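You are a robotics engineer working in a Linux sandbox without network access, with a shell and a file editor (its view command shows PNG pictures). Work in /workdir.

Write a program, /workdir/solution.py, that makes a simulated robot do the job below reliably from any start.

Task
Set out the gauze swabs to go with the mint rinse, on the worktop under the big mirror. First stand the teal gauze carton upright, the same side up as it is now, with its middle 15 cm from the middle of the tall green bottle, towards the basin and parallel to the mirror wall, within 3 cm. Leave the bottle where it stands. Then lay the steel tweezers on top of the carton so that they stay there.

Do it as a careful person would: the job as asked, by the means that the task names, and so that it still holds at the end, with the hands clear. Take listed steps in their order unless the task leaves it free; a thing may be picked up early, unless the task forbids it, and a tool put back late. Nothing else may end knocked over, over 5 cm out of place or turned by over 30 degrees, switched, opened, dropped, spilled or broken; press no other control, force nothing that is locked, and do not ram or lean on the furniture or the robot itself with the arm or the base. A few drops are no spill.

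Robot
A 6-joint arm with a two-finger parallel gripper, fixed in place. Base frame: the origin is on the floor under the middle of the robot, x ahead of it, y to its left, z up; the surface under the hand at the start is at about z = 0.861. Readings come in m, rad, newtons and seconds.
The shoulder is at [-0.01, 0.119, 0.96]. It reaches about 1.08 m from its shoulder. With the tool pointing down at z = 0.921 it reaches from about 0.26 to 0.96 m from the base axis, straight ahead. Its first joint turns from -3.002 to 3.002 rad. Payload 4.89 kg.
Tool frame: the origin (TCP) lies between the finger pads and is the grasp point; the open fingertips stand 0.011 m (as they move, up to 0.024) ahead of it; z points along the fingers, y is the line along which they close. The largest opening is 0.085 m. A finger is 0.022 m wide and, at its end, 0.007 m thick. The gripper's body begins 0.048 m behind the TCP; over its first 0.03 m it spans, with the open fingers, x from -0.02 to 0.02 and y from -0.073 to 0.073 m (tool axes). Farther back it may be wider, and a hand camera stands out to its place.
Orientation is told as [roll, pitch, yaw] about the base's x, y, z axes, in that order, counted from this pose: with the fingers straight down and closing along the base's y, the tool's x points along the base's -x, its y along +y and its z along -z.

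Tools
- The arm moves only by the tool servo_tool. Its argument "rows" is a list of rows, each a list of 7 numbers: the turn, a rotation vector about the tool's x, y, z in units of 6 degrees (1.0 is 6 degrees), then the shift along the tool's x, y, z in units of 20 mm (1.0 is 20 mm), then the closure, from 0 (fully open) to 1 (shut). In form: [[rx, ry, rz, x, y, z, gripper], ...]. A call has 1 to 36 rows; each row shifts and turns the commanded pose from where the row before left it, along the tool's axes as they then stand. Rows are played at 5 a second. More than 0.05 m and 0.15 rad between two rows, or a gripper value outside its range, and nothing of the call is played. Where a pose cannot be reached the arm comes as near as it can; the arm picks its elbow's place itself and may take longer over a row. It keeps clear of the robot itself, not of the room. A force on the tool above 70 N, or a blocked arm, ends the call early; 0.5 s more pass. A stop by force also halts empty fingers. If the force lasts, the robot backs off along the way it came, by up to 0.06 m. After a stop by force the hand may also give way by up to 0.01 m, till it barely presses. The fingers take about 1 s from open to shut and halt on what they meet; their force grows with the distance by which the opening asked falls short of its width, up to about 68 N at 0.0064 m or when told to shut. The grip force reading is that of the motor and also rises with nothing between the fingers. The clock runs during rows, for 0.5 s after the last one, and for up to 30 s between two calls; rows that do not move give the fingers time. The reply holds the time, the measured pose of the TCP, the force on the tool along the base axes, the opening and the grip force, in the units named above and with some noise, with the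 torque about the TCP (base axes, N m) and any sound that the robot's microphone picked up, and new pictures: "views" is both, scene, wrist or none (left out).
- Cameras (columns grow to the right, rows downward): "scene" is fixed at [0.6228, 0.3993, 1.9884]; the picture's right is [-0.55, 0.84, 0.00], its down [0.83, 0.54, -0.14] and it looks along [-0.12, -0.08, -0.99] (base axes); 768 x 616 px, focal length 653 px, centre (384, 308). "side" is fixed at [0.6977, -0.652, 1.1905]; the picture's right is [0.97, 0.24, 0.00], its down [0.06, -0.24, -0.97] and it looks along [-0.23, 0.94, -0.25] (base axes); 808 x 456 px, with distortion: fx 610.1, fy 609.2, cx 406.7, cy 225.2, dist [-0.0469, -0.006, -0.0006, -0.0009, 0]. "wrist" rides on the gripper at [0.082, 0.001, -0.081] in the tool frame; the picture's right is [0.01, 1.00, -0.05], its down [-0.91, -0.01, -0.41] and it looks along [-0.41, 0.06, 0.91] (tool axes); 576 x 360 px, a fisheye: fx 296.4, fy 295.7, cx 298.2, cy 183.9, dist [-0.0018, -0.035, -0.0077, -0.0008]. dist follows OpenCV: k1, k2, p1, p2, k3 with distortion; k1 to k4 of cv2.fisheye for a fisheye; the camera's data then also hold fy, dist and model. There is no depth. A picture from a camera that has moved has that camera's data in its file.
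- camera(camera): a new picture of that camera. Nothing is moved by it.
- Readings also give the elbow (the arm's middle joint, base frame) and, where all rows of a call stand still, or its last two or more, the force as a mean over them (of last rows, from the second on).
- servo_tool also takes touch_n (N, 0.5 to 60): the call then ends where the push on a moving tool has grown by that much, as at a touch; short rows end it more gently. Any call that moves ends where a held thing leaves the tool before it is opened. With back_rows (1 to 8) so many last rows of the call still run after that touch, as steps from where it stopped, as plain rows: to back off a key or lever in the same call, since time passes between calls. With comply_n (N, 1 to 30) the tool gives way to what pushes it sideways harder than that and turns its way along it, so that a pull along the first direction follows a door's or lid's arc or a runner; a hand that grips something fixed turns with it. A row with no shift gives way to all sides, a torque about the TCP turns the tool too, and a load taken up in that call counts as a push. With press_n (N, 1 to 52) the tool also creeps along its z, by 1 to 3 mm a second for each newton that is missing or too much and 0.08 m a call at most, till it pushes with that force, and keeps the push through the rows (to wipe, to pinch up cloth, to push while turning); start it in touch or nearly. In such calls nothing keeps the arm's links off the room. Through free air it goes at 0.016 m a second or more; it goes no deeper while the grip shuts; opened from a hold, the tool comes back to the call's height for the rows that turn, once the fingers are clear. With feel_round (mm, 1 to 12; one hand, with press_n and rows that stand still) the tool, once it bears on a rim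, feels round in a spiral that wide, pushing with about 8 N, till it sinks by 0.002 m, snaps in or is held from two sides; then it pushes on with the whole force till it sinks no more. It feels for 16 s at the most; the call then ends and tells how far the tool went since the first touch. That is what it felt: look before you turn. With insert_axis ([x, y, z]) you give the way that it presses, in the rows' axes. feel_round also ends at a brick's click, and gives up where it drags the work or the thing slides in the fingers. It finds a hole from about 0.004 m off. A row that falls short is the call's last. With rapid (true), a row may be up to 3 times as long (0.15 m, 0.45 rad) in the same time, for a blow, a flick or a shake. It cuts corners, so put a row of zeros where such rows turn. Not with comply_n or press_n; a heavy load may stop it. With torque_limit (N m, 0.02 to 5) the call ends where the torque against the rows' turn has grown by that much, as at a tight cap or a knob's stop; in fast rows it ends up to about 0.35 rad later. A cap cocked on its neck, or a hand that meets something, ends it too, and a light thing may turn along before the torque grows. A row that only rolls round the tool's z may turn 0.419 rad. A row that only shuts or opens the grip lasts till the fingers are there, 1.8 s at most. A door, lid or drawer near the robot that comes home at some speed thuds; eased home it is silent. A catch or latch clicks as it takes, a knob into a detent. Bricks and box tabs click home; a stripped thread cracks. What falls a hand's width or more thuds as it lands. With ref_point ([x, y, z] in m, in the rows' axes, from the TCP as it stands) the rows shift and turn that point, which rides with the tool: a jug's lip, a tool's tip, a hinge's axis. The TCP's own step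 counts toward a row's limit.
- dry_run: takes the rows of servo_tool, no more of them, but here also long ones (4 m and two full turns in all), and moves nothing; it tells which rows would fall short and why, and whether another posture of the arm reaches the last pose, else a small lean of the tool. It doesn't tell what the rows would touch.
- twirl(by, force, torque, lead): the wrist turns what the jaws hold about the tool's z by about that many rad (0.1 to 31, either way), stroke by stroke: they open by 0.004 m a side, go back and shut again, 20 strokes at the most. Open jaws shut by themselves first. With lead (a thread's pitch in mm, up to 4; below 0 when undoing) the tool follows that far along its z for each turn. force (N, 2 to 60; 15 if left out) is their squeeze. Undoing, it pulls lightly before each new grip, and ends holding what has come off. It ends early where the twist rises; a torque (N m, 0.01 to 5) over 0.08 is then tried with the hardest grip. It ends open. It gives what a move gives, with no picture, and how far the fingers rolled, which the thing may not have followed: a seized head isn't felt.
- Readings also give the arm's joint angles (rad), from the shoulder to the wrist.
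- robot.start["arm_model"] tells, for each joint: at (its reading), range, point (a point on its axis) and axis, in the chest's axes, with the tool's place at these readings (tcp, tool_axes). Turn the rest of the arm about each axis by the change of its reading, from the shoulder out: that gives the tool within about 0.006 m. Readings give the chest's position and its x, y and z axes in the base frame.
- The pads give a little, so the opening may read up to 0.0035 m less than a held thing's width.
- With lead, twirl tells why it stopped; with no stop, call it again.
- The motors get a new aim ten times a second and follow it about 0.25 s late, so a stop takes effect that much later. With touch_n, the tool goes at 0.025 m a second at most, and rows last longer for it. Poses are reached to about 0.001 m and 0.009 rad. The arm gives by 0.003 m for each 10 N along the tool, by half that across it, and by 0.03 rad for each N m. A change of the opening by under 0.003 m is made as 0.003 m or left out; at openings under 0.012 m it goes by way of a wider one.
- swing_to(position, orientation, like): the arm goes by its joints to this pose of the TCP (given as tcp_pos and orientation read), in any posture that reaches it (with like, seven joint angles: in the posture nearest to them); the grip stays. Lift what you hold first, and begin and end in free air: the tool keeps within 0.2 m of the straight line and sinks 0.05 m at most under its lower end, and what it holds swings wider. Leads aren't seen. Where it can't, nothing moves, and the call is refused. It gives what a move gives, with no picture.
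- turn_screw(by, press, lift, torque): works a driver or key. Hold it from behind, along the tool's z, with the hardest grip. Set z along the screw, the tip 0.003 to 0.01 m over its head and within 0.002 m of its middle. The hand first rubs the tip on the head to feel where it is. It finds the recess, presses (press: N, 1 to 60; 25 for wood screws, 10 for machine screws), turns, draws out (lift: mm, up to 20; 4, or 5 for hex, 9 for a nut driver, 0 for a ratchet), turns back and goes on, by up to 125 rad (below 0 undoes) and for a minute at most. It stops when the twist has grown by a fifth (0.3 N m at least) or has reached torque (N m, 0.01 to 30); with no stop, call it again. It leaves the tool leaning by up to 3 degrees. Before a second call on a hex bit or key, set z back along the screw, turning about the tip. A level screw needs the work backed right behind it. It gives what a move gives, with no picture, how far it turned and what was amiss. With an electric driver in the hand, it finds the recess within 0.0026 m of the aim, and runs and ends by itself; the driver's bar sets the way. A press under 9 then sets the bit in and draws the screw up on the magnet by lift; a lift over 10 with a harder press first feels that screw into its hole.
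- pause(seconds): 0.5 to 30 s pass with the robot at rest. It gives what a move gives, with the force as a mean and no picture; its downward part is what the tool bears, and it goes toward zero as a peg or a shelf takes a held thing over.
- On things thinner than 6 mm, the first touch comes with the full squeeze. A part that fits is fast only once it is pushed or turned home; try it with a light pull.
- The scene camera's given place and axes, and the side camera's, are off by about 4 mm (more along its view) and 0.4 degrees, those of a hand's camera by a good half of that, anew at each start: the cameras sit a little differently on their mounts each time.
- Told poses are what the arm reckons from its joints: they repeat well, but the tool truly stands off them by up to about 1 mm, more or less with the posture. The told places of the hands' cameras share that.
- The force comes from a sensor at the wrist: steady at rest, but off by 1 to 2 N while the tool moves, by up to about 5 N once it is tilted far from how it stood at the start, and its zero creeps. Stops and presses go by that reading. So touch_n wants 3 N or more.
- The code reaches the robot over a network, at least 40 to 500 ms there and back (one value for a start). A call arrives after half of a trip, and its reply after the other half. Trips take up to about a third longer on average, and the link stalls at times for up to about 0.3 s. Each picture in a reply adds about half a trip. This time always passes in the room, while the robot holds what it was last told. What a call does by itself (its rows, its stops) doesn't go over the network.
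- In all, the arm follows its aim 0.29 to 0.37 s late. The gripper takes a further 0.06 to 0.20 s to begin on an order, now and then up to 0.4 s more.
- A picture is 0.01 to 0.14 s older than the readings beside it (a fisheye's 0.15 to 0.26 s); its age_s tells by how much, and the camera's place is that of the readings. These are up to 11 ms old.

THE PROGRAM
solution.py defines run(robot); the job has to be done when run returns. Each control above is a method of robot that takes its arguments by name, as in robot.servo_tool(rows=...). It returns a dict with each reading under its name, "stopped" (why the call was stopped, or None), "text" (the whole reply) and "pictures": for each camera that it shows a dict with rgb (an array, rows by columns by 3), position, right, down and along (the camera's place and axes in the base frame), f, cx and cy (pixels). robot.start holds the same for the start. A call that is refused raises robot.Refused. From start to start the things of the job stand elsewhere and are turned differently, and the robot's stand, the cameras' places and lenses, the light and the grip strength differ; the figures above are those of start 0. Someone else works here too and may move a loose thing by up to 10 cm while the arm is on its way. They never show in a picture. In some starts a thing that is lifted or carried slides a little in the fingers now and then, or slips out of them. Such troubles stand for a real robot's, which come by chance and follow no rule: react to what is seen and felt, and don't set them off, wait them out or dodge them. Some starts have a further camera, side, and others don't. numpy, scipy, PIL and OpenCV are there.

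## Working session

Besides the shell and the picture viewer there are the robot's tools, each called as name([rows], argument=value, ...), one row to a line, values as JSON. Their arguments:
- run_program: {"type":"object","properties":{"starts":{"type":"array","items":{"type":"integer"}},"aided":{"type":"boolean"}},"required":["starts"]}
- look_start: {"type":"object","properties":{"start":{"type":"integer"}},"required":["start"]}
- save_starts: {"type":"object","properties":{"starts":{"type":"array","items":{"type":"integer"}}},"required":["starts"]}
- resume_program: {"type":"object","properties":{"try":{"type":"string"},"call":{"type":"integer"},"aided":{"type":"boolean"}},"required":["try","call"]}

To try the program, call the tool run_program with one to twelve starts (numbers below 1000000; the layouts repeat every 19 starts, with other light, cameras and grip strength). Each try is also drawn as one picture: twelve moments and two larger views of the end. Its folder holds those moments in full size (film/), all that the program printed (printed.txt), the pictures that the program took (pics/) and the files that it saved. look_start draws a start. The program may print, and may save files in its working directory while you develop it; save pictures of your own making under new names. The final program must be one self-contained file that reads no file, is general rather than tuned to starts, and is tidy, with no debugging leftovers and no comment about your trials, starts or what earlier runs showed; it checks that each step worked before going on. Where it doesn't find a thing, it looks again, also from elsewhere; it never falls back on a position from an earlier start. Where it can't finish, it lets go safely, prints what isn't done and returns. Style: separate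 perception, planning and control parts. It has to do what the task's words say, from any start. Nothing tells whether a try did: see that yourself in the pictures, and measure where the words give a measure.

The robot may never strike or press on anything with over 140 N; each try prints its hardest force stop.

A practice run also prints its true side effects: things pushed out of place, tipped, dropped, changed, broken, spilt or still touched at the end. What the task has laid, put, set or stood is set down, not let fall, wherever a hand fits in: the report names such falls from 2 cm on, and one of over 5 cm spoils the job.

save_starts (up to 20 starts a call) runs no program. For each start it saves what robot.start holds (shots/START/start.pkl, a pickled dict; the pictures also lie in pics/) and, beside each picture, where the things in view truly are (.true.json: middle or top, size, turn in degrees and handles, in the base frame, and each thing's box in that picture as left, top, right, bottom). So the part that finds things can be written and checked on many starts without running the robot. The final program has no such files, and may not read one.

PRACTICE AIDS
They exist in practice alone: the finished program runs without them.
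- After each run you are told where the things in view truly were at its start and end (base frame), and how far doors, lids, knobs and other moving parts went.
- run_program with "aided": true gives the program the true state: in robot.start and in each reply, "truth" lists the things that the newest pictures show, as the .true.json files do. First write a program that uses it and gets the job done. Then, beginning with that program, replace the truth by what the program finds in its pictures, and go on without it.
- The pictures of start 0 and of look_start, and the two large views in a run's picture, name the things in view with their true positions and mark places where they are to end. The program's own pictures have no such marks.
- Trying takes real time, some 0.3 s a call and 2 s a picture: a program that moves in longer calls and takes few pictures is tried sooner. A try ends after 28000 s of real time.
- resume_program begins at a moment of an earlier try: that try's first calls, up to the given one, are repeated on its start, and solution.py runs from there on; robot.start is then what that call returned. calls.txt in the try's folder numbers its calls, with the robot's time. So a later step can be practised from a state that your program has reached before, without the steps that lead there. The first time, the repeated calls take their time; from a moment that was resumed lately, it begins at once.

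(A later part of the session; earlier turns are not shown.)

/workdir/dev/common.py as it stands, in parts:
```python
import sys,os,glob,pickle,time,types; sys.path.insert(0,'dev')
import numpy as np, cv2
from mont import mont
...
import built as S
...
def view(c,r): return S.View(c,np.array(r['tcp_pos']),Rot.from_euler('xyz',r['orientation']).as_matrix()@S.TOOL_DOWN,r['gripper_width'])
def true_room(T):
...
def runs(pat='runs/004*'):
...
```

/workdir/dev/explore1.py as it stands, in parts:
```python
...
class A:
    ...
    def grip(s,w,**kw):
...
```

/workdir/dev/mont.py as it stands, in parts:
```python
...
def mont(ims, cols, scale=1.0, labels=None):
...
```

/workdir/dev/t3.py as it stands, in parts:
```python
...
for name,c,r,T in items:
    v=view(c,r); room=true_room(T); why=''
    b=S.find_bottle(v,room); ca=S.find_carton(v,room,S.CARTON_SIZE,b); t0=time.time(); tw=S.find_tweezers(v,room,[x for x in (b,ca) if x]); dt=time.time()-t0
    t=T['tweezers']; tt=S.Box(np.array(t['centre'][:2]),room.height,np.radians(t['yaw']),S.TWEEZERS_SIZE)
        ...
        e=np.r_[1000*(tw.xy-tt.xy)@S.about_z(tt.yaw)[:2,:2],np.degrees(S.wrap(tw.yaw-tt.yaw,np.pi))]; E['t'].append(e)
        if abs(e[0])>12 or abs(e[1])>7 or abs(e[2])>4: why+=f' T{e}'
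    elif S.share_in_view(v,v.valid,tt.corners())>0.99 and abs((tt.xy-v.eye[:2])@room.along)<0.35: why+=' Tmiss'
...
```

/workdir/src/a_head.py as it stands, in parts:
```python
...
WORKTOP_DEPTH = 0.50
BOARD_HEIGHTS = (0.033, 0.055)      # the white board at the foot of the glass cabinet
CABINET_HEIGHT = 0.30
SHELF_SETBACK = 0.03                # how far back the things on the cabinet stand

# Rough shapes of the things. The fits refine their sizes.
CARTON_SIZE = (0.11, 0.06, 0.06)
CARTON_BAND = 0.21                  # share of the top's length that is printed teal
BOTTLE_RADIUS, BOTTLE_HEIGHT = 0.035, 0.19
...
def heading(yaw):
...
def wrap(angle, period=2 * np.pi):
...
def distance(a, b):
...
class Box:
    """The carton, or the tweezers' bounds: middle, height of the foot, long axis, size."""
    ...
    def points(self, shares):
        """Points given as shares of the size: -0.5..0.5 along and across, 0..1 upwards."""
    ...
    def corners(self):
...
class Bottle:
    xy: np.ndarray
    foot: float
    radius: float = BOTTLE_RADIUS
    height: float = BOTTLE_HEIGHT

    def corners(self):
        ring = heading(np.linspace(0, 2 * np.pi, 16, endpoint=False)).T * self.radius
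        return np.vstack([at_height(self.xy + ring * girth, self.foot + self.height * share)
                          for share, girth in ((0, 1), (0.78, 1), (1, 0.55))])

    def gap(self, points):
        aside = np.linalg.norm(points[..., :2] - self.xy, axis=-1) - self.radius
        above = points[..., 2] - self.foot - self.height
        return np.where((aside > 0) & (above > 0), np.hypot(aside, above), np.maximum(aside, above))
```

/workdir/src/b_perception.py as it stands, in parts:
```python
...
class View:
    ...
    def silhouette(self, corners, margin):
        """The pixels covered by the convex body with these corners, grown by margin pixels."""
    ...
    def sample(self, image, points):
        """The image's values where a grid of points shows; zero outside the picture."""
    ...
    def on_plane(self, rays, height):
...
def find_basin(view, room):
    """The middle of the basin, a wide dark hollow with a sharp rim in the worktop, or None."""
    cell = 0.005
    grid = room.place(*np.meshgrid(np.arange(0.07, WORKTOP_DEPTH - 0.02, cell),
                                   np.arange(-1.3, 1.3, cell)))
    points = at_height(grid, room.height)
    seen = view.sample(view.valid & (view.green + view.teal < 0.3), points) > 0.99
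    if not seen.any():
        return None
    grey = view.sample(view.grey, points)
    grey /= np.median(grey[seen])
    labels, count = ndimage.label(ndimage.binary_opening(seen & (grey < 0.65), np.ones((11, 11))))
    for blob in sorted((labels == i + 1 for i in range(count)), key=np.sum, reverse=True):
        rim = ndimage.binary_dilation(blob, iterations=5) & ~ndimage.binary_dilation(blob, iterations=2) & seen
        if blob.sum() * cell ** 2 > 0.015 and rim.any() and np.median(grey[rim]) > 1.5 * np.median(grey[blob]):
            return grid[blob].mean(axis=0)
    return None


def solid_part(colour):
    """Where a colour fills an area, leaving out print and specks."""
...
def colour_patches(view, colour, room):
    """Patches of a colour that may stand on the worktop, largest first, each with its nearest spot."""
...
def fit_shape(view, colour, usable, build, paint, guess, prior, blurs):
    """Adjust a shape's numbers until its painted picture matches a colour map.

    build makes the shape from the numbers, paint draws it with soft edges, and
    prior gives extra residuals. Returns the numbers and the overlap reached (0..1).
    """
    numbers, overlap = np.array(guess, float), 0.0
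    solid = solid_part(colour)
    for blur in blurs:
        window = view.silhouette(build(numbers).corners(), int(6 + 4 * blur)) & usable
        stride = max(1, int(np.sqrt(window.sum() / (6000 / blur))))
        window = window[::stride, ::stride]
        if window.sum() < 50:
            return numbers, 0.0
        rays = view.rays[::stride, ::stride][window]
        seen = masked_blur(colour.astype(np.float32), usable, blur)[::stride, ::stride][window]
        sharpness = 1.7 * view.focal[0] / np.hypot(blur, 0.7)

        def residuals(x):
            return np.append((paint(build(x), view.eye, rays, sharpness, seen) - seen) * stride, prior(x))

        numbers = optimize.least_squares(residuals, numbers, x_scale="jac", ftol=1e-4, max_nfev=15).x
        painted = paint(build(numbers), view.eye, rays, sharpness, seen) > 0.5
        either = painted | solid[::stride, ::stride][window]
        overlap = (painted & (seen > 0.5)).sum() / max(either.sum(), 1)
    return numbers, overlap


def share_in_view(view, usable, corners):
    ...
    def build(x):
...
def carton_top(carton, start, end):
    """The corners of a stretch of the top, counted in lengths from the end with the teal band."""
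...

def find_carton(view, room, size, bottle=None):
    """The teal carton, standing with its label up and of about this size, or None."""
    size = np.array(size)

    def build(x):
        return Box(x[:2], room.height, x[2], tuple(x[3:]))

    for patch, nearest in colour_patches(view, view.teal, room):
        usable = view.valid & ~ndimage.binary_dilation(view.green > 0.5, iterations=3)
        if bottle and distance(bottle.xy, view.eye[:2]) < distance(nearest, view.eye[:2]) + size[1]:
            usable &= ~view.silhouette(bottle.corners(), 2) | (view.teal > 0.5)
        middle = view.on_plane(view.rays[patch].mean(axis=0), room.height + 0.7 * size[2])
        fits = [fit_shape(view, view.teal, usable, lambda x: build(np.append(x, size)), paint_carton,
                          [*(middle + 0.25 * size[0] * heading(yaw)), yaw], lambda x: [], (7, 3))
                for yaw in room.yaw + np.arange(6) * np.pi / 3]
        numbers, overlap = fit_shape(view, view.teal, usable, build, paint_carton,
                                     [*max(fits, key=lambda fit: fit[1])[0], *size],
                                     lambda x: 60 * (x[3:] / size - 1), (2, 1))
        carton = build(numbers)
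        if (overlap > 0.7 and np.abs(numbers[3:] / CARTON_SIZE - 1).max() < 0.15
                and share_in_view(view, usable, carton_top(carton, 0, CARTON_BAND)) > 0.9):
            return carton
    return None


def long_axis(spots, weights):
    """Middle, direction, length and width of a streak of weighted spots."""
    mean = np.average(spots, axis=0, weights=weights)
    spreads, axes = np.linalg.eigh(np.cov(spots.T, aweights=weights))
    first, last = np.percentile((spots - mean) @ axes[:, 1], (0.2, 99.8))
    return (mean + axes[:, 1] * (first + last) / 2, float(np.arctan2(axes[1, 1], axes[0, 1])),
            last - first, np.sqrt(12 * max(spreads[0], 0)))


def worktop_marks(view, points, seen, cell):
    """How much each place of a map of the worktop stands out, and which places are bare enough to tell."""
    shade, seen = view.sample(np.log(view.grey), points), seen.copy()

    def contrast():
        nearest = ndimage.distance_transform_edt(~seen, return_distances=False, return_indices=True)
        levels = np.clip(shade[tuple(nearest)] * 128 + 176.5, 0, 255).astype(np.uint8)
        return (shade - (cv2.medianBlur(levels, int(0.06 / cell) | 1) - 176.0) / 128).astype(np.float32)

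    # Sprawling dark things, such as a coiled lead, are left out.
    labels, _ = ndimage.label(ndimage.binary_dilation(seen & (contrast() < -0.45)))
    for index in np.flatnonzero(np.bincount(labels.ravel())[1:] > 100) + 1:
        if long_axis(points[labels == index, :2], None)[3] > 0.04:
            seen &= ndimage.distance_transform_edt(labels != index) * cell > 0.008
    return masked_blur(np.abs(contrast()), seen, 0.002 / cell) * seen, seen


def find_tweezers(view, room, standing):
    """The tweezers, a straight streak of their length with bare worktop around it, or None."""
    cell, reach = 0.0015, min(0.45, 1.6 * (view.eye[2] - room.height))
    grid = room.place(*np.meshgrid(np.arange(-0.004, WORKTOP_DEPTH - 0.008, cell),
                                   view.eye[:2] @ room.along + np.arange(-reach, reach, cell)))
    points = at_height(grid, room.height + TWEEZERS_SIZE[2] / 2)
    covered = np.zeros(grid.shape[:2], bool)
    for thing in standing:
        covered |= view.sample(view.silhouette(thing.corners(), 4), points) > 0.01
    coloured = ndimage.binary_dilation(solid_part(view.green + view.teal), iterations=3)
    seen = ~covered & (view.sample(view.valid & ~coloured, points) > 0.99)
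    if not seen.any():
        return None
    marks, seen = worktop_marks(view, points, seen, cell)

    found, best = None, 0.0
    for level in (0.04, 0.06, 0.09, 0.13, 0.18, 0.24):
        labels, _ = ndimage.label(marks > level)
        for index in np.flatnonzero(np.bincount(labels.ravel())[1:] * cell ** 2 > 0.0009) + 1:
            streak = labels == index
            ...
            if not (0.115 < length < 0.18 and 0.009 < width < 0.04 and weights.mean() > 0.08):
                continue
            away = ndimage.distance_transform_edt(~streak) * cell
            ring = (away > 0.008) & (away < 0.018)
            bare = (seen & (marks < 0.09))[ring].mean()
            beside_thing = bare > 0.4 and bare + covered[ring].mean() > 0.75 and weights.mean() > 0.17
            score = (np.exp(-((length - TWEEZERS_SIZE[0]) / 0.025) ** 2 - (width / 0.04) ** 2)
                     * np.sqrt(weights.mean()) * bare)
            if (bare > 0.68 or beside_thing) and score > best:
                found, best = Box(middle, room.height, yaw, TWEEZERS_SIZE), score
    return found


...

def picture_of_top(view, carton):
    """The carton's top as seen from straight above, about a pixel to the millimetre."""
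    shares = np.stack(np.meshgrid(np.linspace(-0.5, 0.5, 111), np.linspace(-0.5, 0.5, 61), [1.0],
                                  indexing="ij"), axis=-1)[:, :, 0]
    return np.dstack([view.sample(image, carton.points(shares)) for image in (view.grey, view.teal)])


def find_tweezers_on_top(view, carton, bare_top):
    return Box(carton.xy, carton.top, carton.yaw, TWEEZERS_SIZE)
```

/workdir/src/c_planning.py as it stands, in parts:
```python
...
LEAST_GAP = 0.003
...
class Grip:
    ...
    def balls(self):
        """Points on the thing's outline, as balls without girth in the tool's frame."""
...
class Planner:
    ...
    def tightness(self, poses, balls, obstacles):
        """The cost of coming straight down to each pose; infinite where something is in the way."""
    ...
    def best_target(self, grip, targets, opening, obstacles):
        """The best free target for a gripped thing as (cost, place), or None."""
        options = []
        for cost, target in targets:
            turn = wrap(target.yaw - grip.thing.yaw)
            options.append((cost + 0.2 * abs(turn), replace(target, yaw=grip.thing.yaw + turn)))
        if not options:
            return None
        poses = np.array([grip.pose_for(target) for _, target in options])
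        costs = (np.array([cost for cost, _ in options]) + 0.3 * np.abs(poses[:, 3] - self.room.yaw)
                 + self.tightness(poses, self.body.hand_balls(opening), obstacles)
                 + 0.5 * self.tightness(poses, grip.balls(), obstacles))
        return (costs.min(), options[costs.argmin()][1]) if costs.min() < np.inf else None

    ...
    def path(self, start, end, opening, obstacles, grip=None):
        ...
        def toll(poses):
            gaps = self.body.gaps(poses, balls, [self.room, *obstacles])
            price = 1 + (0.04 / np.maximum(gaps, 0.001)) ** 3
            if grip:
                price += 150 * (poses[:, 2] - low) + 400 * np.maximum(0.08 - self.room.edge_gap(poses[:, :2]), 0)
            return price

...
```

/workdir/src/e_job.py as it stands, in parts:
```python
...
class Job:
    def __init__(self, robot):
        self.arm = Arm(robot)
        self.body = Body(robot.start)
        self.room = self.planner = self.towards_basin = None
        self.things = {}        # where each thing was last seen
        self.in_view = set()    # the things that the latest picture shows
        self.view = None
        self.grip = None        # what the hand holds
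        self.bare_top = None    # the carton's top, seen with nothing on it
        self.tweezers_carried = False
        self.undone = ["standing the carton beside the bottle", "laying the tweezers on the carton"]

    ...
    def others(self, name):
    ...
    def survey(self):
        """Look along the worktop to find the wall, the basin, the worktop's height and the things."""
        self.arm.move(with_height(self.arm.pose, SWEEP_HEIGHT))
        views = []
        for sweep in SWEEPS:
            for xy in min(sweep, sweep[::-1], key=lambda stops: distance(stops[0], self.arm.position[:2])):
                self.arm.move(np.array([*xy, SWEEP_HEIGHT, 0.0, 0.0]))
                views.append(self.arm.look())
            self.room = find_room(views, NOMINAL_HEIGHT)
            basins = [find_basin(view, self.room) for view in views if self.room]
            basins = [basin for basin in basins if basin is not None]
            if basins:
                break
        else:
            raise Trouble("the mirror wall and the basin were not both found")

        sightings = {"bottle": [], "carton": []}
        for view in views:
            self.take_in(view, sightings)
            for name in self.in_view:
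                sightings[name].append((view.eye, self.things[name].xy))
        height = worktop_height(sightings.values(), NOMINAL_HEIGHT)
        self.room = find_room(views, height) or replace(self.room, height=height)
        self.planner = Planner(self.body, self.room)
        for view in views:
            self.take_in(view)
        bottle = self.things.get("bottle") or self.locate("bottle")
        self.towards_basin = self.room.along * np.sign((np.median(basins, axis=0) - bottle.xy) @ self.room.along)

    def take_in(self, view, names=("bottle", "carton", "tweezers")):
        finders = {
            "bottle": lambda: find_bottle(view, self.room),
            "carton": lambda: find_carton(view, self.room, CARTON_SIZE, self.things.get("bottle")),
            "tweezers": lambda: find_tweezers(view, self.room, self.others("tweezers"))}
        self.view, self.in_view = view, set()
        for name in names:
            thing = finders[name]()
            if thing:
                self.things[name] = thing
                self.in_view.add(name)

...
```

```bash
            choice = self.planner.best_target(grip, targets(), opening, self.others(name))
            if choice is None:
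                raise Trouble(f"there is no room to set the {name} down")
            target = choice[1]
            over = grip.pose_for(replace(target, foot=target.foot + CARRY_LIFT))
            if pose_distance(self.arm.pose, over) < 0.012:
                self.arm.move(over, CARRY_STEP / 2)
                return target
            waypoint = self.planner.path(self.arm.pose, over, self.arm.opening, self.others(name), grip)[0]
            legs = np.ceil(pose_distance(self.arm.pose, waypoint) / 0.18)
            self.arm.move(self.arm.pose + (waypoint - self.arm.pose) / legs, CARRY_STEP)
        raise Trouble(f"the {name} did not get to the target")

    def let_go(self):
        self.grip = None
        self.arm.set_opening(self.arm.opening + 0.028)
        self.arm.move(with_height(self.arm.pose, self.planner.travel_height), CARRY_STEP * 1.5)

    def withdraw(self):
        """Set down whatever is still held, where it is, and lift the hand clear."""
        if self.grip and self.arm.grip_force > 1.0:
            self.arm.touch_down(with_height(self.arm.pose, self.grip.pose[2]), 0.007)
        self.let_go()


def run(robot):
    Job(robot).run()
E
cat > dev/tail.py <<'E'


# ---- development wrapper ----
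import pickle, time, traceback
def run(robot):
    np.set_printoptions(precision=3, suppress=True, linewidth=200)
    L=[]; T={}
    def up(d):
        tr=d.get('truth') or []
        for t in (tr['things'] if isinstance(tr,dict) else tr): T[t['name']]=dict(t,at=d.get('time'))
    up(robot.start)
    play=Arm.play
    def p2(self,rows,**o):
        r=play(self,rows,**o); d=self.reading; up(d)
        print(f"  t{d['time']} n{len(rows)} {o or ''} {self.pose} F{d['ft_force']} ask{self.asked_opening:.4f} w{self.opening} g{self.grip_force}",(r or '')[:110],[l for l in d['text'].split('\n') if 'sound' in l or 'heard' in l] or '')
        if 'views' in o: L.append((d['pictures']['wrist'],{k:v for k,v in d.items() if k!='pictures'},dict(T)))
        return r
    Arm.play=p2
    ti=Job.take_in
    def t2(self,view,*a):
        ti(self,view,*a); s=f'LOOK {len(L)-1}'
        for n,k in (('bottle','mint rinse bottle'),('carton','gauze box'),('tweezers','tweezers')):
            if n in self.in_view: s+=f" | {n} {self.things[n].xy} {np.degrees(getattr(self.things[n],'yaw',0)):.0f}"
            else: s+=f' | {n} -'
            if k in T and T[k]['at']==self.arm.reading['time']: s+=f" (true {T[k]['centre']} {T[k]['yaw']} {T[k]['tilt']})"
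        print(s)
    Job.take_in=t2
    job=Job(robot)
    try: job.run()
    finally:
        print(job.room,job.towards_basin); pickle.dump(L,open('data.pkl','wb'))
E
cat > dev/build.sh <<'E'
cd /workdir; cat src/[a-z]_*.py > solution.py; [ "$1" = dev ] && cat dev/tail.py >> solution.py; python3 -c "import solution"
E
bash dev/build.sh dev; python3 dev/t3.py
cat > dev/t5.py <<'E'
from common import *
np.set_printoptions(precision=3,suppress=True,linewidth=200)
print(np.ptp([S.Body(r).camera for _,c,r,T in shots()],axis=0))
body=S.Body(next(shots())[2]); print(vars(body))
for name,L in runs():
    T=L[-1][2]; room=true_room(T); P=S.Planner(body,room); t0=time.time()
    b=S.Bottle(np.array(T['mint rinse bottle']['centre'][:2]),room.height)
    c,t=[S.Box(np.array(T[k]['centre'][:2]),room.height,np.radians(T[k]['yaw']),tuple(T[k]['size'])) for k in ('gauze box','tweezers')]
    goal=b.xy-0.15*room.along
    tg=P.carton_targets(c,goal); g=P.best_grip(P.carton_grips(c,[b,t]),tg,0.085,[b,t]); cost,pl=P.best_target(g,tg,0.085,[b,t])
    up=np.array([0,0,0.022,0,0]); path=P.path(g.pose+up,g.pose_for(pl)+up,0.058,[b,t],g); t1=time.time()
    r=[g.pose+up]+path; gap=body.gaps(np.vstack([S.poses_between(x,y) for x,y in zip(r,r[1:])]),np.vstack([body.hand_balls(0.058),g.balls()]),[b]).min()
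    tg=P.tweezers_targets(pl); g2=P.best_grip(P.tweezers_grips(t,[b,pl]),tg,0.042,[b,pl]); cost2,pl2=P.best_target(g2,tg,0.042,[b,pl])
    path2=P.path(g2.pose+up,g2.pose_for(pl2)+up,0.017,[b,pl],g2)
    print(name[9:],g.pose[:2]-c.xy,np.degrees(g.pose[3:]),pl.xy-goal,len(path),round(gap,3),'|',g2.pose[:2]-t.xy,np.degrees(g2.pose[3:]),pl2.xy-pl.xy,round(np.degrees(g2.pose_for(pl2)[3])),len(path2),f'{t1-t0:.1f} {time.time()-t1:.1f}')
E
python3 dev/t5.py
```

```text
100/0  Cmiss
100/2  Cmiss
101/0  T[-432.2  210.8  -88.4]
102/0  B[  2.    9.9  34.6 191.5]
102/1  T[-5.2 -8.3  1.5]
107/0  T[-16.1  -2.1  -0.2]
107/1  T[-16.4  -0.9   0.2]
108/0  T[-9.6  1.4 -8. ]
108/4  T[-8.1  1.2 -5. ]
108/5  T[-8.3 -2.2 -5.3]
96/2  T[-3.8  9.1 -2.3]
96/3  T[ 7.2 13.4 -1.6] C[ -90.3   -4.5 -179.4  113.7   60.2   60.5]
96/4  Cmiss
99/2  C[ -1.6  -5.6  -9.  109.9  60.4  60. ]
99/4  Cmiss
4  T[-16.2   5.3  -0.3]
7  T[-6.2 -7.9 -1.1]
11  T[458.8 332.6  87. ]
13  T[ -4.3  -4.8 -12.4]
17  T[18.3 -5.   5.4]
20  Cmiss
21  T[265.2 236.3 -24.6]
22  Cmiss
34  T[-0.2  8.  -2.6]
3003  T[155.9 263.2 -16.4]
123456  T[-12.   -2.   -7.4]
999999  T[-10.2  -6.5   4.7]
b 52 [  0.5  -0.5  34.3 188.4] [2.  3.1 0.4 2.2]
c 52 [ -2.1  -0.5  -3.9 109.4  60.   59.8] [12.6  3.  24.6  1.1  0.4  0.5]
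t 75 [ 2.4 14.2 -1. ] [81.2 59.6 14.9]
0.11235165596008301
[0.012 0.011 0.007]
{'shoulder': array([0.06, 0.  , 0.96]), 'hand_length': 0.24211018082623867, 'wrist_offset': np.float64(0.1339987022474112), 'wrist_links': (0.100009920990115, 0.12696318363998282), 'arm_length': np.float64(0.8170144638592276), 'roll_limit': np.float64(2.85433), 'camera': array([ 0.082,  0.001, -0.081])}Traceback (most recent call last):
  File "/workdir/dev/t5.py", line 13, in <module>
    tg=P.tweezers_targets(pl); g2=P.best_grip(P.tweezers_grips(t,[b,pl]),tg,0.042,[b,pl]); cost2,pl2=P.best_target(g2,tg,0.042,[b,pl])
                                                                                                     ~~~~~~~~~~~~~^^^^^^^^^^^^^^^^^^^^
  File "/workdir/dev/built.py", line 701, in best_target
    turn = wrap(target.yaw - grip.thing.yaw)
                             ^^^^^^^^^^
AttributeError: 'NoneType' object has no attribute 'thing'
```

```bash
cd /workdir; python3 - <<'E'
s=open('src/a_head.py').read()
s=s.replace('''    height: float = BOTTLE_HEIGHT

''','''    height: float = BOTTLE_HEIGHT

    @property
    def top(self):
        return self.foot + self.height

''').replace('above = points[..., 2] - self.foot - self.height\n        return np.where','above = points[..., 2] - self.top\n        return np.where')
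open('src/a_head.py','w').write(s)
s=open('src/c_planning.py').read()
s=s.replace('''        costs = (np.array([cost for''','''        beside = [thing for thing in obstacles if thing.top > options[0][1].foot + 0.001]
        costs = (np.array([cost for''').replace('0.5 * self.tightness(poses, grip.balls(), obstacles))','0.5 * self.tightness(poses, grip.balls(), beside))')
open('src/c_planning.py','w').write(s)
s=open('src/b_perception.py').read()
s=s.replace('''def find_carton(''','''def label_print(view, carton):
    """How much print shows where the label should be (0..1); bare worktop or a teal face has none."""
    top = picture_of_top(view, carton)[32:106, 5:56]
    if top[..., 1].mean() > 0.4:
        return 0.0
    halves = np.array_split(np.log(np.maximum(top[..., 0], 0.1)), 2)
    return min(1.0, min(np.abs(half - ndimage.uniform_filter(half, 9)).mean() for half in halves) / 0.03)


def find_carton(''')
s=s.replace('''        numbers, overlap = fit_shape(view, view.teal, usable, build, paint_carton,
                                     [*max(fits, key=lambda fit: fit[1])[0], *size],
''','''        guess, _ = max(fits, key=lambda fit: fit[1] + 0.5 * label_print(view, build(np.append(fit[0], size))))
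        numbers, overlap = fit_shape(view, view.teal, usable, build, paint_carton, [*guess, *size],
''')
s=s.replace('''        carton = build(numbers)
        if (overlap > 0.7 and''','''        carton = build(numbers)
        DBG and print('   carton',numbers*1000,overlap,label_print(view,carton),[round(f[1],2) for f in fits])
        if (overlap > 0.7 and label_print(view, carton) > 0.6 and''')
s=s.replace('''    mean = np.average(spots, axis=0, weights=weights)
    spreads, axes = np.linalg.eigh(np.cov(spots.T, aweights=weights))
    first, last = np.percentile((spots - mean) @ axes[:, 1], (0.2, 99.8))
    return (mean + axes[:, 1] * (first + last) / 2, float(np.arctan2(axes[1, 1], axes[0, 1])),
            last - first, np.sqrt(12 * max(spreads[0], 0)))
''','''    aside = np.zeros(len(spots))
    for _ in range(5):
        trust = weights ** 2 * np.exp(-(aside / 0.018) ** 2) + 1e-9
        mean = np.average(spots, axis=0, weights=trust)
        axes = np.linalg.eigh(np.cov(spots.T, aweights=trust))[1]
        aside, along = ((spots - mean) @ axes).T
    core = along[np.abs(aside) < np.abs(aside).min() + 0.012]
    return (mean + axes[:, 1] * (core.min() + core.max()) / 2, float(np.arctan2(axes[1, 1], axes[0, 1])),
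            np.ptp(core), breadth(spots, weights))
''').replace('''def long_axis(''','''def breadth(spots, weights=None):
    return float(np.sqrt(12 * max(np.linalg.eigvalsh(np.cov(spots.T, aweights=weights))[0], 0)))


def long_axis(''').replace('long_axis(points[labels == index, :2], None)[3]','breadth(points[labels == index, :2])')
s=s.replace('np.arange(-0.004, WORKTOP_DEPTH - 0.008, cell),\n                                   view.eye','np.arange(-0.02, WORKTOP_DEPTH + 0.01, cell),\n                                   view.eye')
s=s.replace('''    seen = ~covered & (view.sample(view.valid & ~coloured, points) > 0.99)
''','''    inside = ndimage.binary_erosion(np.ones_like(covered), iterations=int(0.018 / cell))
    seen = inside & ~covered & (view.sample(view.valid & ~coloured, points) > 0.99)
''').replace('min(0.45, 1.6 *','min(0.45, 1.8 *')
s=s.replace('''            if (bare > 0.68''','''            DBG and print('   tw',level,middle*1000,round(np.degrees(yaw)),np.array([length,width,weights.mean(),bare,score])*1000)
            if (bare > 0.68''')
s='DBG = False\n'+s
open('src/b_perception.py','w').write(s)
s=open('dev/t3.py').read()
s=s.replace("    v=view(c,r); room","    if sys.argv[1:] and name not in sys.argv[1:]: continue\n    S.DBG=bool(sys.argv[1:])\n    v=view(c,r); room").replace('abs(e[0])>12 or abs(e[1])>7','abs(e[0])>18 or abs(e[1])>10')
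open('dev/t3.py','w').write(s)
E
python3 dev/t3.py;python3 dev/t3.py 100/2 101/0 21 3003 96/3 13; python3 dev/t5.py
```

```text
100/0  C[  3.7   3.  179.2 109.6  59.   60.5]
100/2  Cmiss
101/0  T[-431.4  211.1  -88.6]
101/1  Cmiss
102/0  B[  2.    9.9  34.6 191.5]
108/0  Cmiss
109/1  Cmiss
111/1  Cmiss
96/0  Cmiss
96/3  T[ 7.4 13.7 -0.8]
96/4  Cmiss
99/2  C[ -1.6  -5.6  -9.  109.9  60.4  60. ]
99/4  Cmiss
2  Cmiss
4  T[-24.    5.1  -1.2]
8  C[-12.7  17.4 105.9 106.6  60.4  57.1]
13  T[-4.3 -5.4 -7.6]
14  Cmiss
15  C[ -4.7  -4.3 176.2 108.2  59.3  60.3]
19  Cmiss
20  Cmiss
21  T[266.7 233.4 -22.6]
22  Cmiss
1001  C[  2.2   3.7 174.8 109.3  59.8  60.7]
3003  T[156.1 262.9 -16.1]
123456  Cmiss
654321  Cmiss
b 52 [  0.5  -0.5  34.3 188.4] [2.  3.1 0.4 2.2]
c 42 [ -0.5   0.   14.8 109.   60.   59.7] [ 2.8  3.9 47.8  1.1  0.5  0.6]
t 70 [-3.9 10.4 -2. ] [63.6 48.1 11.1]
0.13414597511291504
   carton [428.7 367.7  97.2 107.4  59.6  56.6] 0.6396327467482785 1.0 [np.float64(0.63), np.float64(0.39), np.float64(0.41), np.float64(0.59), np.float64(0.42), np.float64(0.61)]
100/2  Cmiss
   tw 0.04 [ 600.  -422.9] -172 [123.1  20.5  93.3 843.3  62.4]
   tw 0.06 [ 600.1 -422.7] -171 [120.3  18.2 111.4 852.3  56.6]
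101/0  T[-431.4  211.1  -88.6]
   carton [732.1 430.9  61.2 105.9  60.5  59.3] 0.9661746617466175 1.0 [np.float64(0.93), np.float64(0.93), np.float64(0.93), np.float64(0.93), np.float64(0.93), np.float64(0.93)]
   tw 0.04 [589.5  40.1] -176 [142.4  31.9 170.1 717.1 142.9]
   tw 0.06 [588.8  40. ] -176 [140.9  29.  191.2 778.7 176. ]
   tw 0.09 [588.  40.] -176 [139.4  25.6 217.9 789.9 204.6]
   tw 0.13 [587.2  40.3] -176 [135.   20.6 262.  788.4 215.7]
   tw 0.18 [585.   40.5] -175 [130.5  15.  304.5 713.4 186.5]
   tw 0.24 [582.7  40.2] -175 [126.   13.2 331.1 649.4 133. ]
96/3  T[ 7.4 13.7 -0.8]
   carton [751.3 459.1  55.6 110.   60.1  60.5] 0.9814665592264303 0.34200415 [np.float64(0.97), np.float64(0.75), np.float64(0.76), np.float64(0.81), np.float64(0.7), np.float64(0.97)]
   tw 0.06 [ 874.9 -145.8] -142 [126.1  39.2 125.5 811.7  44.3]
13  T[-4.3 -5.4 -7.6]
   carton [491.3 440.3 114.1 110.   60.9  60. ] 0.9865107913669064 0.9811222 [np.float64(0.96), np.float64(0.96), np.float64(0.43), np.float64(0.18), np.float64(0.42), np.float64(0.92)]
   tw 0.04 [650.4 514.1] -171 [147.3  27.9 167.8 702.3 175. ]
   tw 0.06 [652.5 514.5] -171 [140.   25.1 193.1 691.7 174.8]
   tw 0.09 [651.8 514.3] -171 [135.5  22.9 215.1 694.5 166.2]
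   tw 0.13 [652.5 514.3] -171 [134.   20.2 241.  694.1 175.6]
   tw 0.18 [652.5 514.2] -171 [131.   15.3 275.5 668.2 169.5]
21  T[266.7 233.4 -22.6]
   carton [732.1 430.2  24.5 109.7  60.2  59.3] 0.9759547383309759 0.53053784 [np.float64(0.94), np.float64(0.47), np.float64(0.8), np.float64(0.8), np.float64(0.47), np.float64(0.93)]
   tw 0.09 [712.  301.9] 169 [142.2  24.4 250.  761.6 238.5]
   tw 0.13 [713.6 301.5] 169 [139.   21.4 279.6 762.3 249.3]
   tw 0.18 [715.1 301. ] 169 [135.7  18.6 308.7 731.6 236.6]
   tw 0.24 [715.9 301.1] 169 [131.3  15.1 335.1 657.1 188.9]
3003  T[156.1 262.9 -16.1]
b 3 [  0.3  -3.1  34.1 187.2] [1.2 0.2 0.4 2.7]
c 2 [  0.7   1.1   0.  107.9  60.7  59.6] [2.6 0.2 0.5 2.  0.2 0.3]
t 5 [ -1.1 143.1 -27.1] [237.3 114.8  31.6]
0.10328555107116699
[0.012 0.011 0.007]
{'shoulder': array([0.06, 0.  , 0.96]), 'hand_length': 0.24211018082623867, 'wrist_offset': np.float64(0.1339987022474112), 'wrist_links': (0.100009920990115, 0.12696318363998282), 'arm_length': np.float64(0.8170144638592276), 'roll_limit': np.float64(2.85433), 'camera': array([ 0.082,  0.001, -0.081])}
100 [0. 0.] [5. 0.] [0. 0.] 4 0.033 | [0. 0.] [-69.   0.] [0. 0.] 5 3 0.1 1.8
101 [0. 0.] [ 5. -8.] [0. 0.] 3 0.044 | [-0.003  0.024] [-83.   0.] [-0.018 -0.002] 5 6 0.2 0.8
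102 [0. 0.] [-2.  0.] [0. 0.] 2 0.031 | [0. 0.] [12.  0.] [0. 0.] -2 4 0.1 1.6
107 [0. 0.] [-5. -8.] [0. 0.] 2 0.032 | [0. 0.] [-68.   0.] [0. 0.] -5 3 0.1 1.4Traceback (most recent call last):
  File "/workdir/dev/t5.py", line 14, in <module>
    path2=P.path(g2.pose+up,g2.pose_for(pl2)+up,0.017,[b,pl],g2)
  File "/workdir/dev/built.py", line 769, in path
    raise Trouble("there is no free way for the hand")
built.Trouble: there is no free way for the hand
```

```bash
cd /workdir; python3 - <<'E'
s=open('src/c_planning.py').read()
s=s.replace('price = 1 + (0.04 / np.maximum(gaps, 0.001)) ** 3','price = 1 + (0.04 / np.maximum(gaps, LEAST_GAP)) ** 3 + 1e7 * np.maximum(LEAST_GAP - gaps, 0)')
open('src/c_planning.py','w').write(s)
s=open('src/b_perception.py').read()
a=s.index('def label_print'); b=s.index('def breadth')
s=s[:a]+'''def picture_of_top(view, carton):
    """The carton's top from straight above, about a pixel to the millimetre: grey, teal, in view."""
    shares = np.stack(np.meshgrid(np.linspace(-0.5, 0.5, 111), np.linspace(-0.5, 0.5, 61), [1.0],
                                  indexing="ij"), axis=-1)[:, :, 0]
    return np.array([view.sample(image, carton.points(shares)) for image in (view.grey, view.teal, view.valid)])


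def label_print(view, carton):
    """How much print shows where the label should be (0..1); the bare worktop has none."""
    grey, _, seen = picture_of_top(view, carton)[:, 35:100, 8:53]
    shade = np.log(np.maximum(grey, 0.1))
    return min(1.0, np.median(np.abs(shade - ndimage.uniform_filter(shade, 15)) * seen) / 0.03)


def find_carton(view, room, bottle=None):
    """The teal carton, standing with its label up, or None."""
    size = np.array(CARTON_SIZE)

    def build(x):
        return Box(x[:2], room.height, x[2], tuple(x[3:] if len(x) > 3 else size))

    for patch, nearest in colour_patches(view, view.teal, room):
        usable = view.valid & ~ndimage.binary_dilation(view.green > 0.5, iterations=3)
        if bottle and distance(bottle.xy, view.eye[:2]) < distance(nearest, view.eye[:2]) + size[1]:
            usable &= ~view.silhouette(bottle.corners(), 2) | (view.teal > 0.5)
        middle = view.on_plane(view.rays[patch].mean(axis=0), room.height + 0.7 * size[2])
        rough = [fit_shape(view, view.teal, usable, build, paint_carton,
                           [*(middle + 0.25 * size[0] * heading(yaw)), yaw], lambda x: [], (7, 3))
                 for yaw in room.yaw + np.arange(8) * np.pi / 4]
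        distinct = []
        for numbers, _ in sorted(rough, key=lambda fit: -fit[1]):
            if all(abs(wrap(numbers[2] - other[2])) > 0.5 for other in distinct):
                distinct.append(numbers)
        fine = [fit_shape(view, view.teal, usable, build, paint_carton, [*numbers, *size],
                          lambda x: 60 * (x[3:] / size - 1), (2, 1)) for numbers in distinct[:3]]
        numbers, overlap = max(fine, key=lambda fit: fit[1] + 0.08 * label_print(view, build(fit[0])))
        carton = build(numbers)
        DBG and print('   carton',numbers*1000,[(round(np.degrees(f[0][2])),round(float(f[1]),2),round(float(label_print(view,build(f[0]))),2)) for f in fine])
        if (overlap > 0.65 and np.abs(numbers[3:] / size - 1).max() < 0.15
                and picture_of_top(view, carton)[1, 35:100, 8:53].mean() < 0.4
                and share_in_view(view, usable, carton_top(carton, 0, CARTON_BAND)) > 0.9):
            return carton
    return None


'''+s[b:]
a=s.rindex('def picture_of_top'); b=s.index('def find_tweezers_on_top')
s=s[:a]+s[b:]
s=s.replace('''"""The middle of the basin, a wide dark hollow with a sharp rim in the worktop, or None."""''','''"""The basin, a wide dark hollow in the worktop with a sharp rim round it, or None."""''')
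s=s.replace('''            return grid[blob].mean(axis=0)
''','''            spots = grid[blob] @ np.array([room.inward, room.along]).T
            middle = (spots.min(axis=0) + spots.max(axis=0)) / 2 @ [room.inward, room.along]
            return Box(middle, room.height, room.yaw, (*(np.ptp(spots, axis=0) + 2 * BASIN_RIM), 0.0))
''')
s=s.replace('''            DBG and print('   tw\'''','''            along = (grid - middle) @ heading(yaw)
            free_end = max((seen & ring & (along * end > length / 2)).sum() / max((ring & (along * end > length / 2)).sum(), 1) for end in (-1, 1))
            DBG and print('   tw\'''').replace('if (bare > 0.68 or beside_thing) and score','if (bare > 0.68 and free_end > 0.85 or beside_thing) and score')
open('src/b_perception.py','w').write(s)
s=open('src/a_head.py').read()
s=s.replace('CABINET_HEIGHT = 0.30\n','CABINET_HEIGHT = 0.30\nBASIN_RIM = 0.06\n')
open('src/a_head.py','w').write(s)
s=open('src/e_job.py').read()
s=s.replace('self.room, CARTON_SIZE, self.things','self.room, self.things').replace('self.others("tweezers"))}','[self.basin, *self.others("tweezers")])}')
s=s.replace('''            basins = [basin for basin in basins if basin is not None]
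            if basins:''','''            self.basin = max(filter(None, basins), key=lambda basin: basin.size[0] * basin.size[1], default=None)
            if self.basin:''').replace('np.median(basins, axis=0)','self.basin.xy').replace('self.room = self.planner =','self.room = self.basin = self.planner =')
open('src/e_job.py','w').write(s)
E
sed -i 's/S.CARTON_SIZE,b)/b)/' dev/t*.py
python3 dev/t3.py;python3 dev/t3.py 100/2 ; python3 dev/t5.py | tail -n +7
cat > dev/t6.py <<'E'
from common import *
for n,L in runs():
    room=true_room(L[-1][2]); o=np.array(L[-1][2]['mirror worktop']['top'][:2])
    print(n,[(round(float((b.xy-o)@room.along+b.size[1]/2),2),round(float(b.size[0]*b.size[1]),3)) for b in (S.find_basin(view(c,r),room) for c,r,T in L[:3]) if b])
    if '100' in n:
        c,r,T=L[2]; v=view(c,r)
        cv2.imwrite('dev/a.png',mont([c['rgb'][50:200,150:300,::-1].copy(),cv2.cvtColor((v.teal[50:200,150:300]*255).astype(np.uint8),8)],2,3))
E
python3 dev/t6.py
```

```text
100/0  Cmiss
100/2  Cmiss
101/0  T[-431.4  211.1  -88.6]
102/0  B[  2.    9.9  34.6 191.5]
96/3  T[ 7.4 13.7 -0.8]
96/4  Cmiss
99/2  C[ -1.6  -5.6  -9.  109.9  60.4  60. ]
99/4  Cmiss
4  T[-24.    5.1  -1.2]
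20  Cmiss
21  T[266.7 233.4 -22.6]
22  Cmiss
3003  T[156.1 262.9 -16.1]
b 52 [  0.5  -0.5  34.3 188.4] [2.  3.1 0.4 2.2]
c 52 [ -0.4  -0.4  -0.4 109.3  60.   59.8] [2.3 3.  1.4 1.  0.4 0.5]
t 69 [-3.9 10.6 -1.9] [64.1 48.4 11.1]
0.1696629524230957
   carton [428.7 367.7  97.2 107.4  59.6  56.6] [(6, 0.64, 1.0), (183, 0.61, 1.0), (146, 0.33, 0.3)]
100/2  Cmiss
b 1 [  1.9  -3.5  33.8 186.8] [0. 0. 0. 0.]
c 0 nan nan
t 0 nan nan
0.11713695526123047
108 [0. 0.] [ 5. -8.] [0. 0.] 3 0.024 | [-0.017 -0.017] [46.  0.] [0. 0.] 5 2 0.1 0.5
109 [0. 0.] [ 6. -8.] [0. 0.] 4 0.044 | [0. 0.] [-64.   0.] [-0.018 -0.002] 6 3 0.3 1.7
111 [0. 0.] [-3.  0.] [0. 0.] 3 0.038 | [0. 0.] [-75.   0.] [0. 0.] -3 4 0.1 1.6
96 [0. 0.] [3. 0.] [0. 0.] 3 0.043 | [0. 0.] [5. 0.] [0. 0.] 3 2 0.1 1.3
97 [0. 0.] [7. 0.] [0. 0.] 2 0.03 | [0. 0.] [32.  0.] [0. 0.] 7 2 0.1 1.5
99 [0. 0.] [ 4. -8.] [0. 0.] 4 0.024 | [0. 0.] [-67.   0.] [0. 0.] 4 3 0.1 1.7
004_start100 [(-0.66, 0.128), (-0.66, 0.069)]
004_start101 [(-0.67, 0.108)]
004_start102 [(-0.66, 0.124), (-0.65, 0.112)]
004_start107 [(-0.66, 0.116)]
004_start108 [(-0.66, 0.124), (-0.66, 0.122)]
004_start109 [(-0.66, 0.126), (-0.67, 0.098)]
004_start111 [(-0.65, 0.126)]
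004_start96 [(-0.66, 0.12), (-0.66, 0.121)]
004_start97 [(-0.69, 0.107), (-0.66, 0.126)]
004_start99 [(-0.65, 0.128)]
numpy/_core/fromnumeric.py:3860: RuntimeWarning: Mean of empty slice.
  return _methods._mean(a, axis=axis, dtype=dtype,
numpy/_core/_methods.py:144: RuntimeWarning: invalid value encountered in scalar divide
  ret = ret.dtype.type(ret / rcount)
numpy/_core/_methods.py:222: RuntimeWarning: Degrees of freedom <= 0 for slice
  ret = _var(a, axis=axis, dtype=dtype, out=out, ddof=ddof,
numpy/_core/_methods.py:180: RuntimeWarning: invalid value encountered in divide
  arrmean = um.true_divide(arrmean, div, out=arrmean,
numpy/_core/_methods.py:214: RuntimeWarning: invalid value encountered in scalar divide
  ret = ret.dtype.type(ret / rcount)
```

View /workdir/dev/a.png

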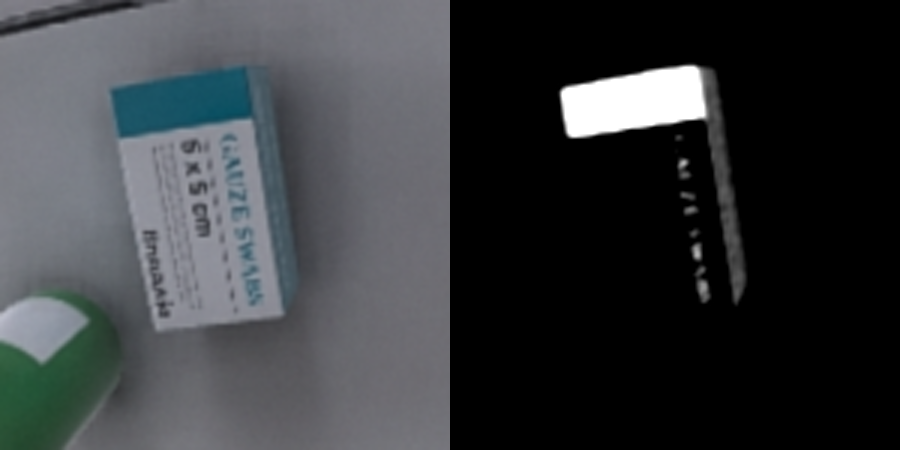

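```bash
cd /workdir; python3 - <<'E'
s=open('src/b_perception.py').read()
s=s.replace('overlap = (painted & (seen > 0.5)).sum()','overlap = (painted & (seen > 0.3)).sum()')
a=s.index('            along = (grid - middle)'); b=s.index("            DBG and print('   tw")
s=s[:a]+s[b:]
s=s.replace('if (bare > 0.68 and free_end > 0.85 or beside_thing) and score','if (bare > 0.68 or beside_thing) and coloured[ring].mean() < 0.02 and score')
s=s.replace('''    coloured = ndimage.binary_dilation(solid_part(view.green + view.teal), iterations=3)
''','''    coloured = ~covered & (view.sample(solid_part(view.green + view.teal), points) > 0.01)
''').replace('seen = inside & ~covered & (view.sample(view.valid & ~coloured, points) > 0.99)','seen = inside & ~covered & ~coloured & (view.sample(view.valid, points) > 0.99)')
open('src/b_perception.py','w').write(s)
E
python3 dev/t3.py; bash dev/build.sh dev
```

```text
100/0  Cmiss
101/0  T[-431.4  211.1  -88.6]
102/0  B[  2.    9.9  34.6 191.5]
96/3  T[ 7.4 13.7 -0.8]
96/4  Cmiss
99/2  C[ -1.6  -5.6  -9.  109.9  60.4  60. ]
99/4  Cmiss
4  T[-24.    5.1  -1.2]
13  T[-4.3 -5.4 -7.6]
20  Cmiss
22  Cmiss
b 52 [  0.5  -0.5  34.3 188.4] [2.  3.1 0.4 2.2]
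c 53 [ -0.4  -0.5  -0.4 109.2  60.   59.8] [2.3 3.  1.4 1.1 0.4 0.7]
t 68 [-10.2   3.4  -1.5] [51.7 25.8 10.8]
0.13393378257751465
```

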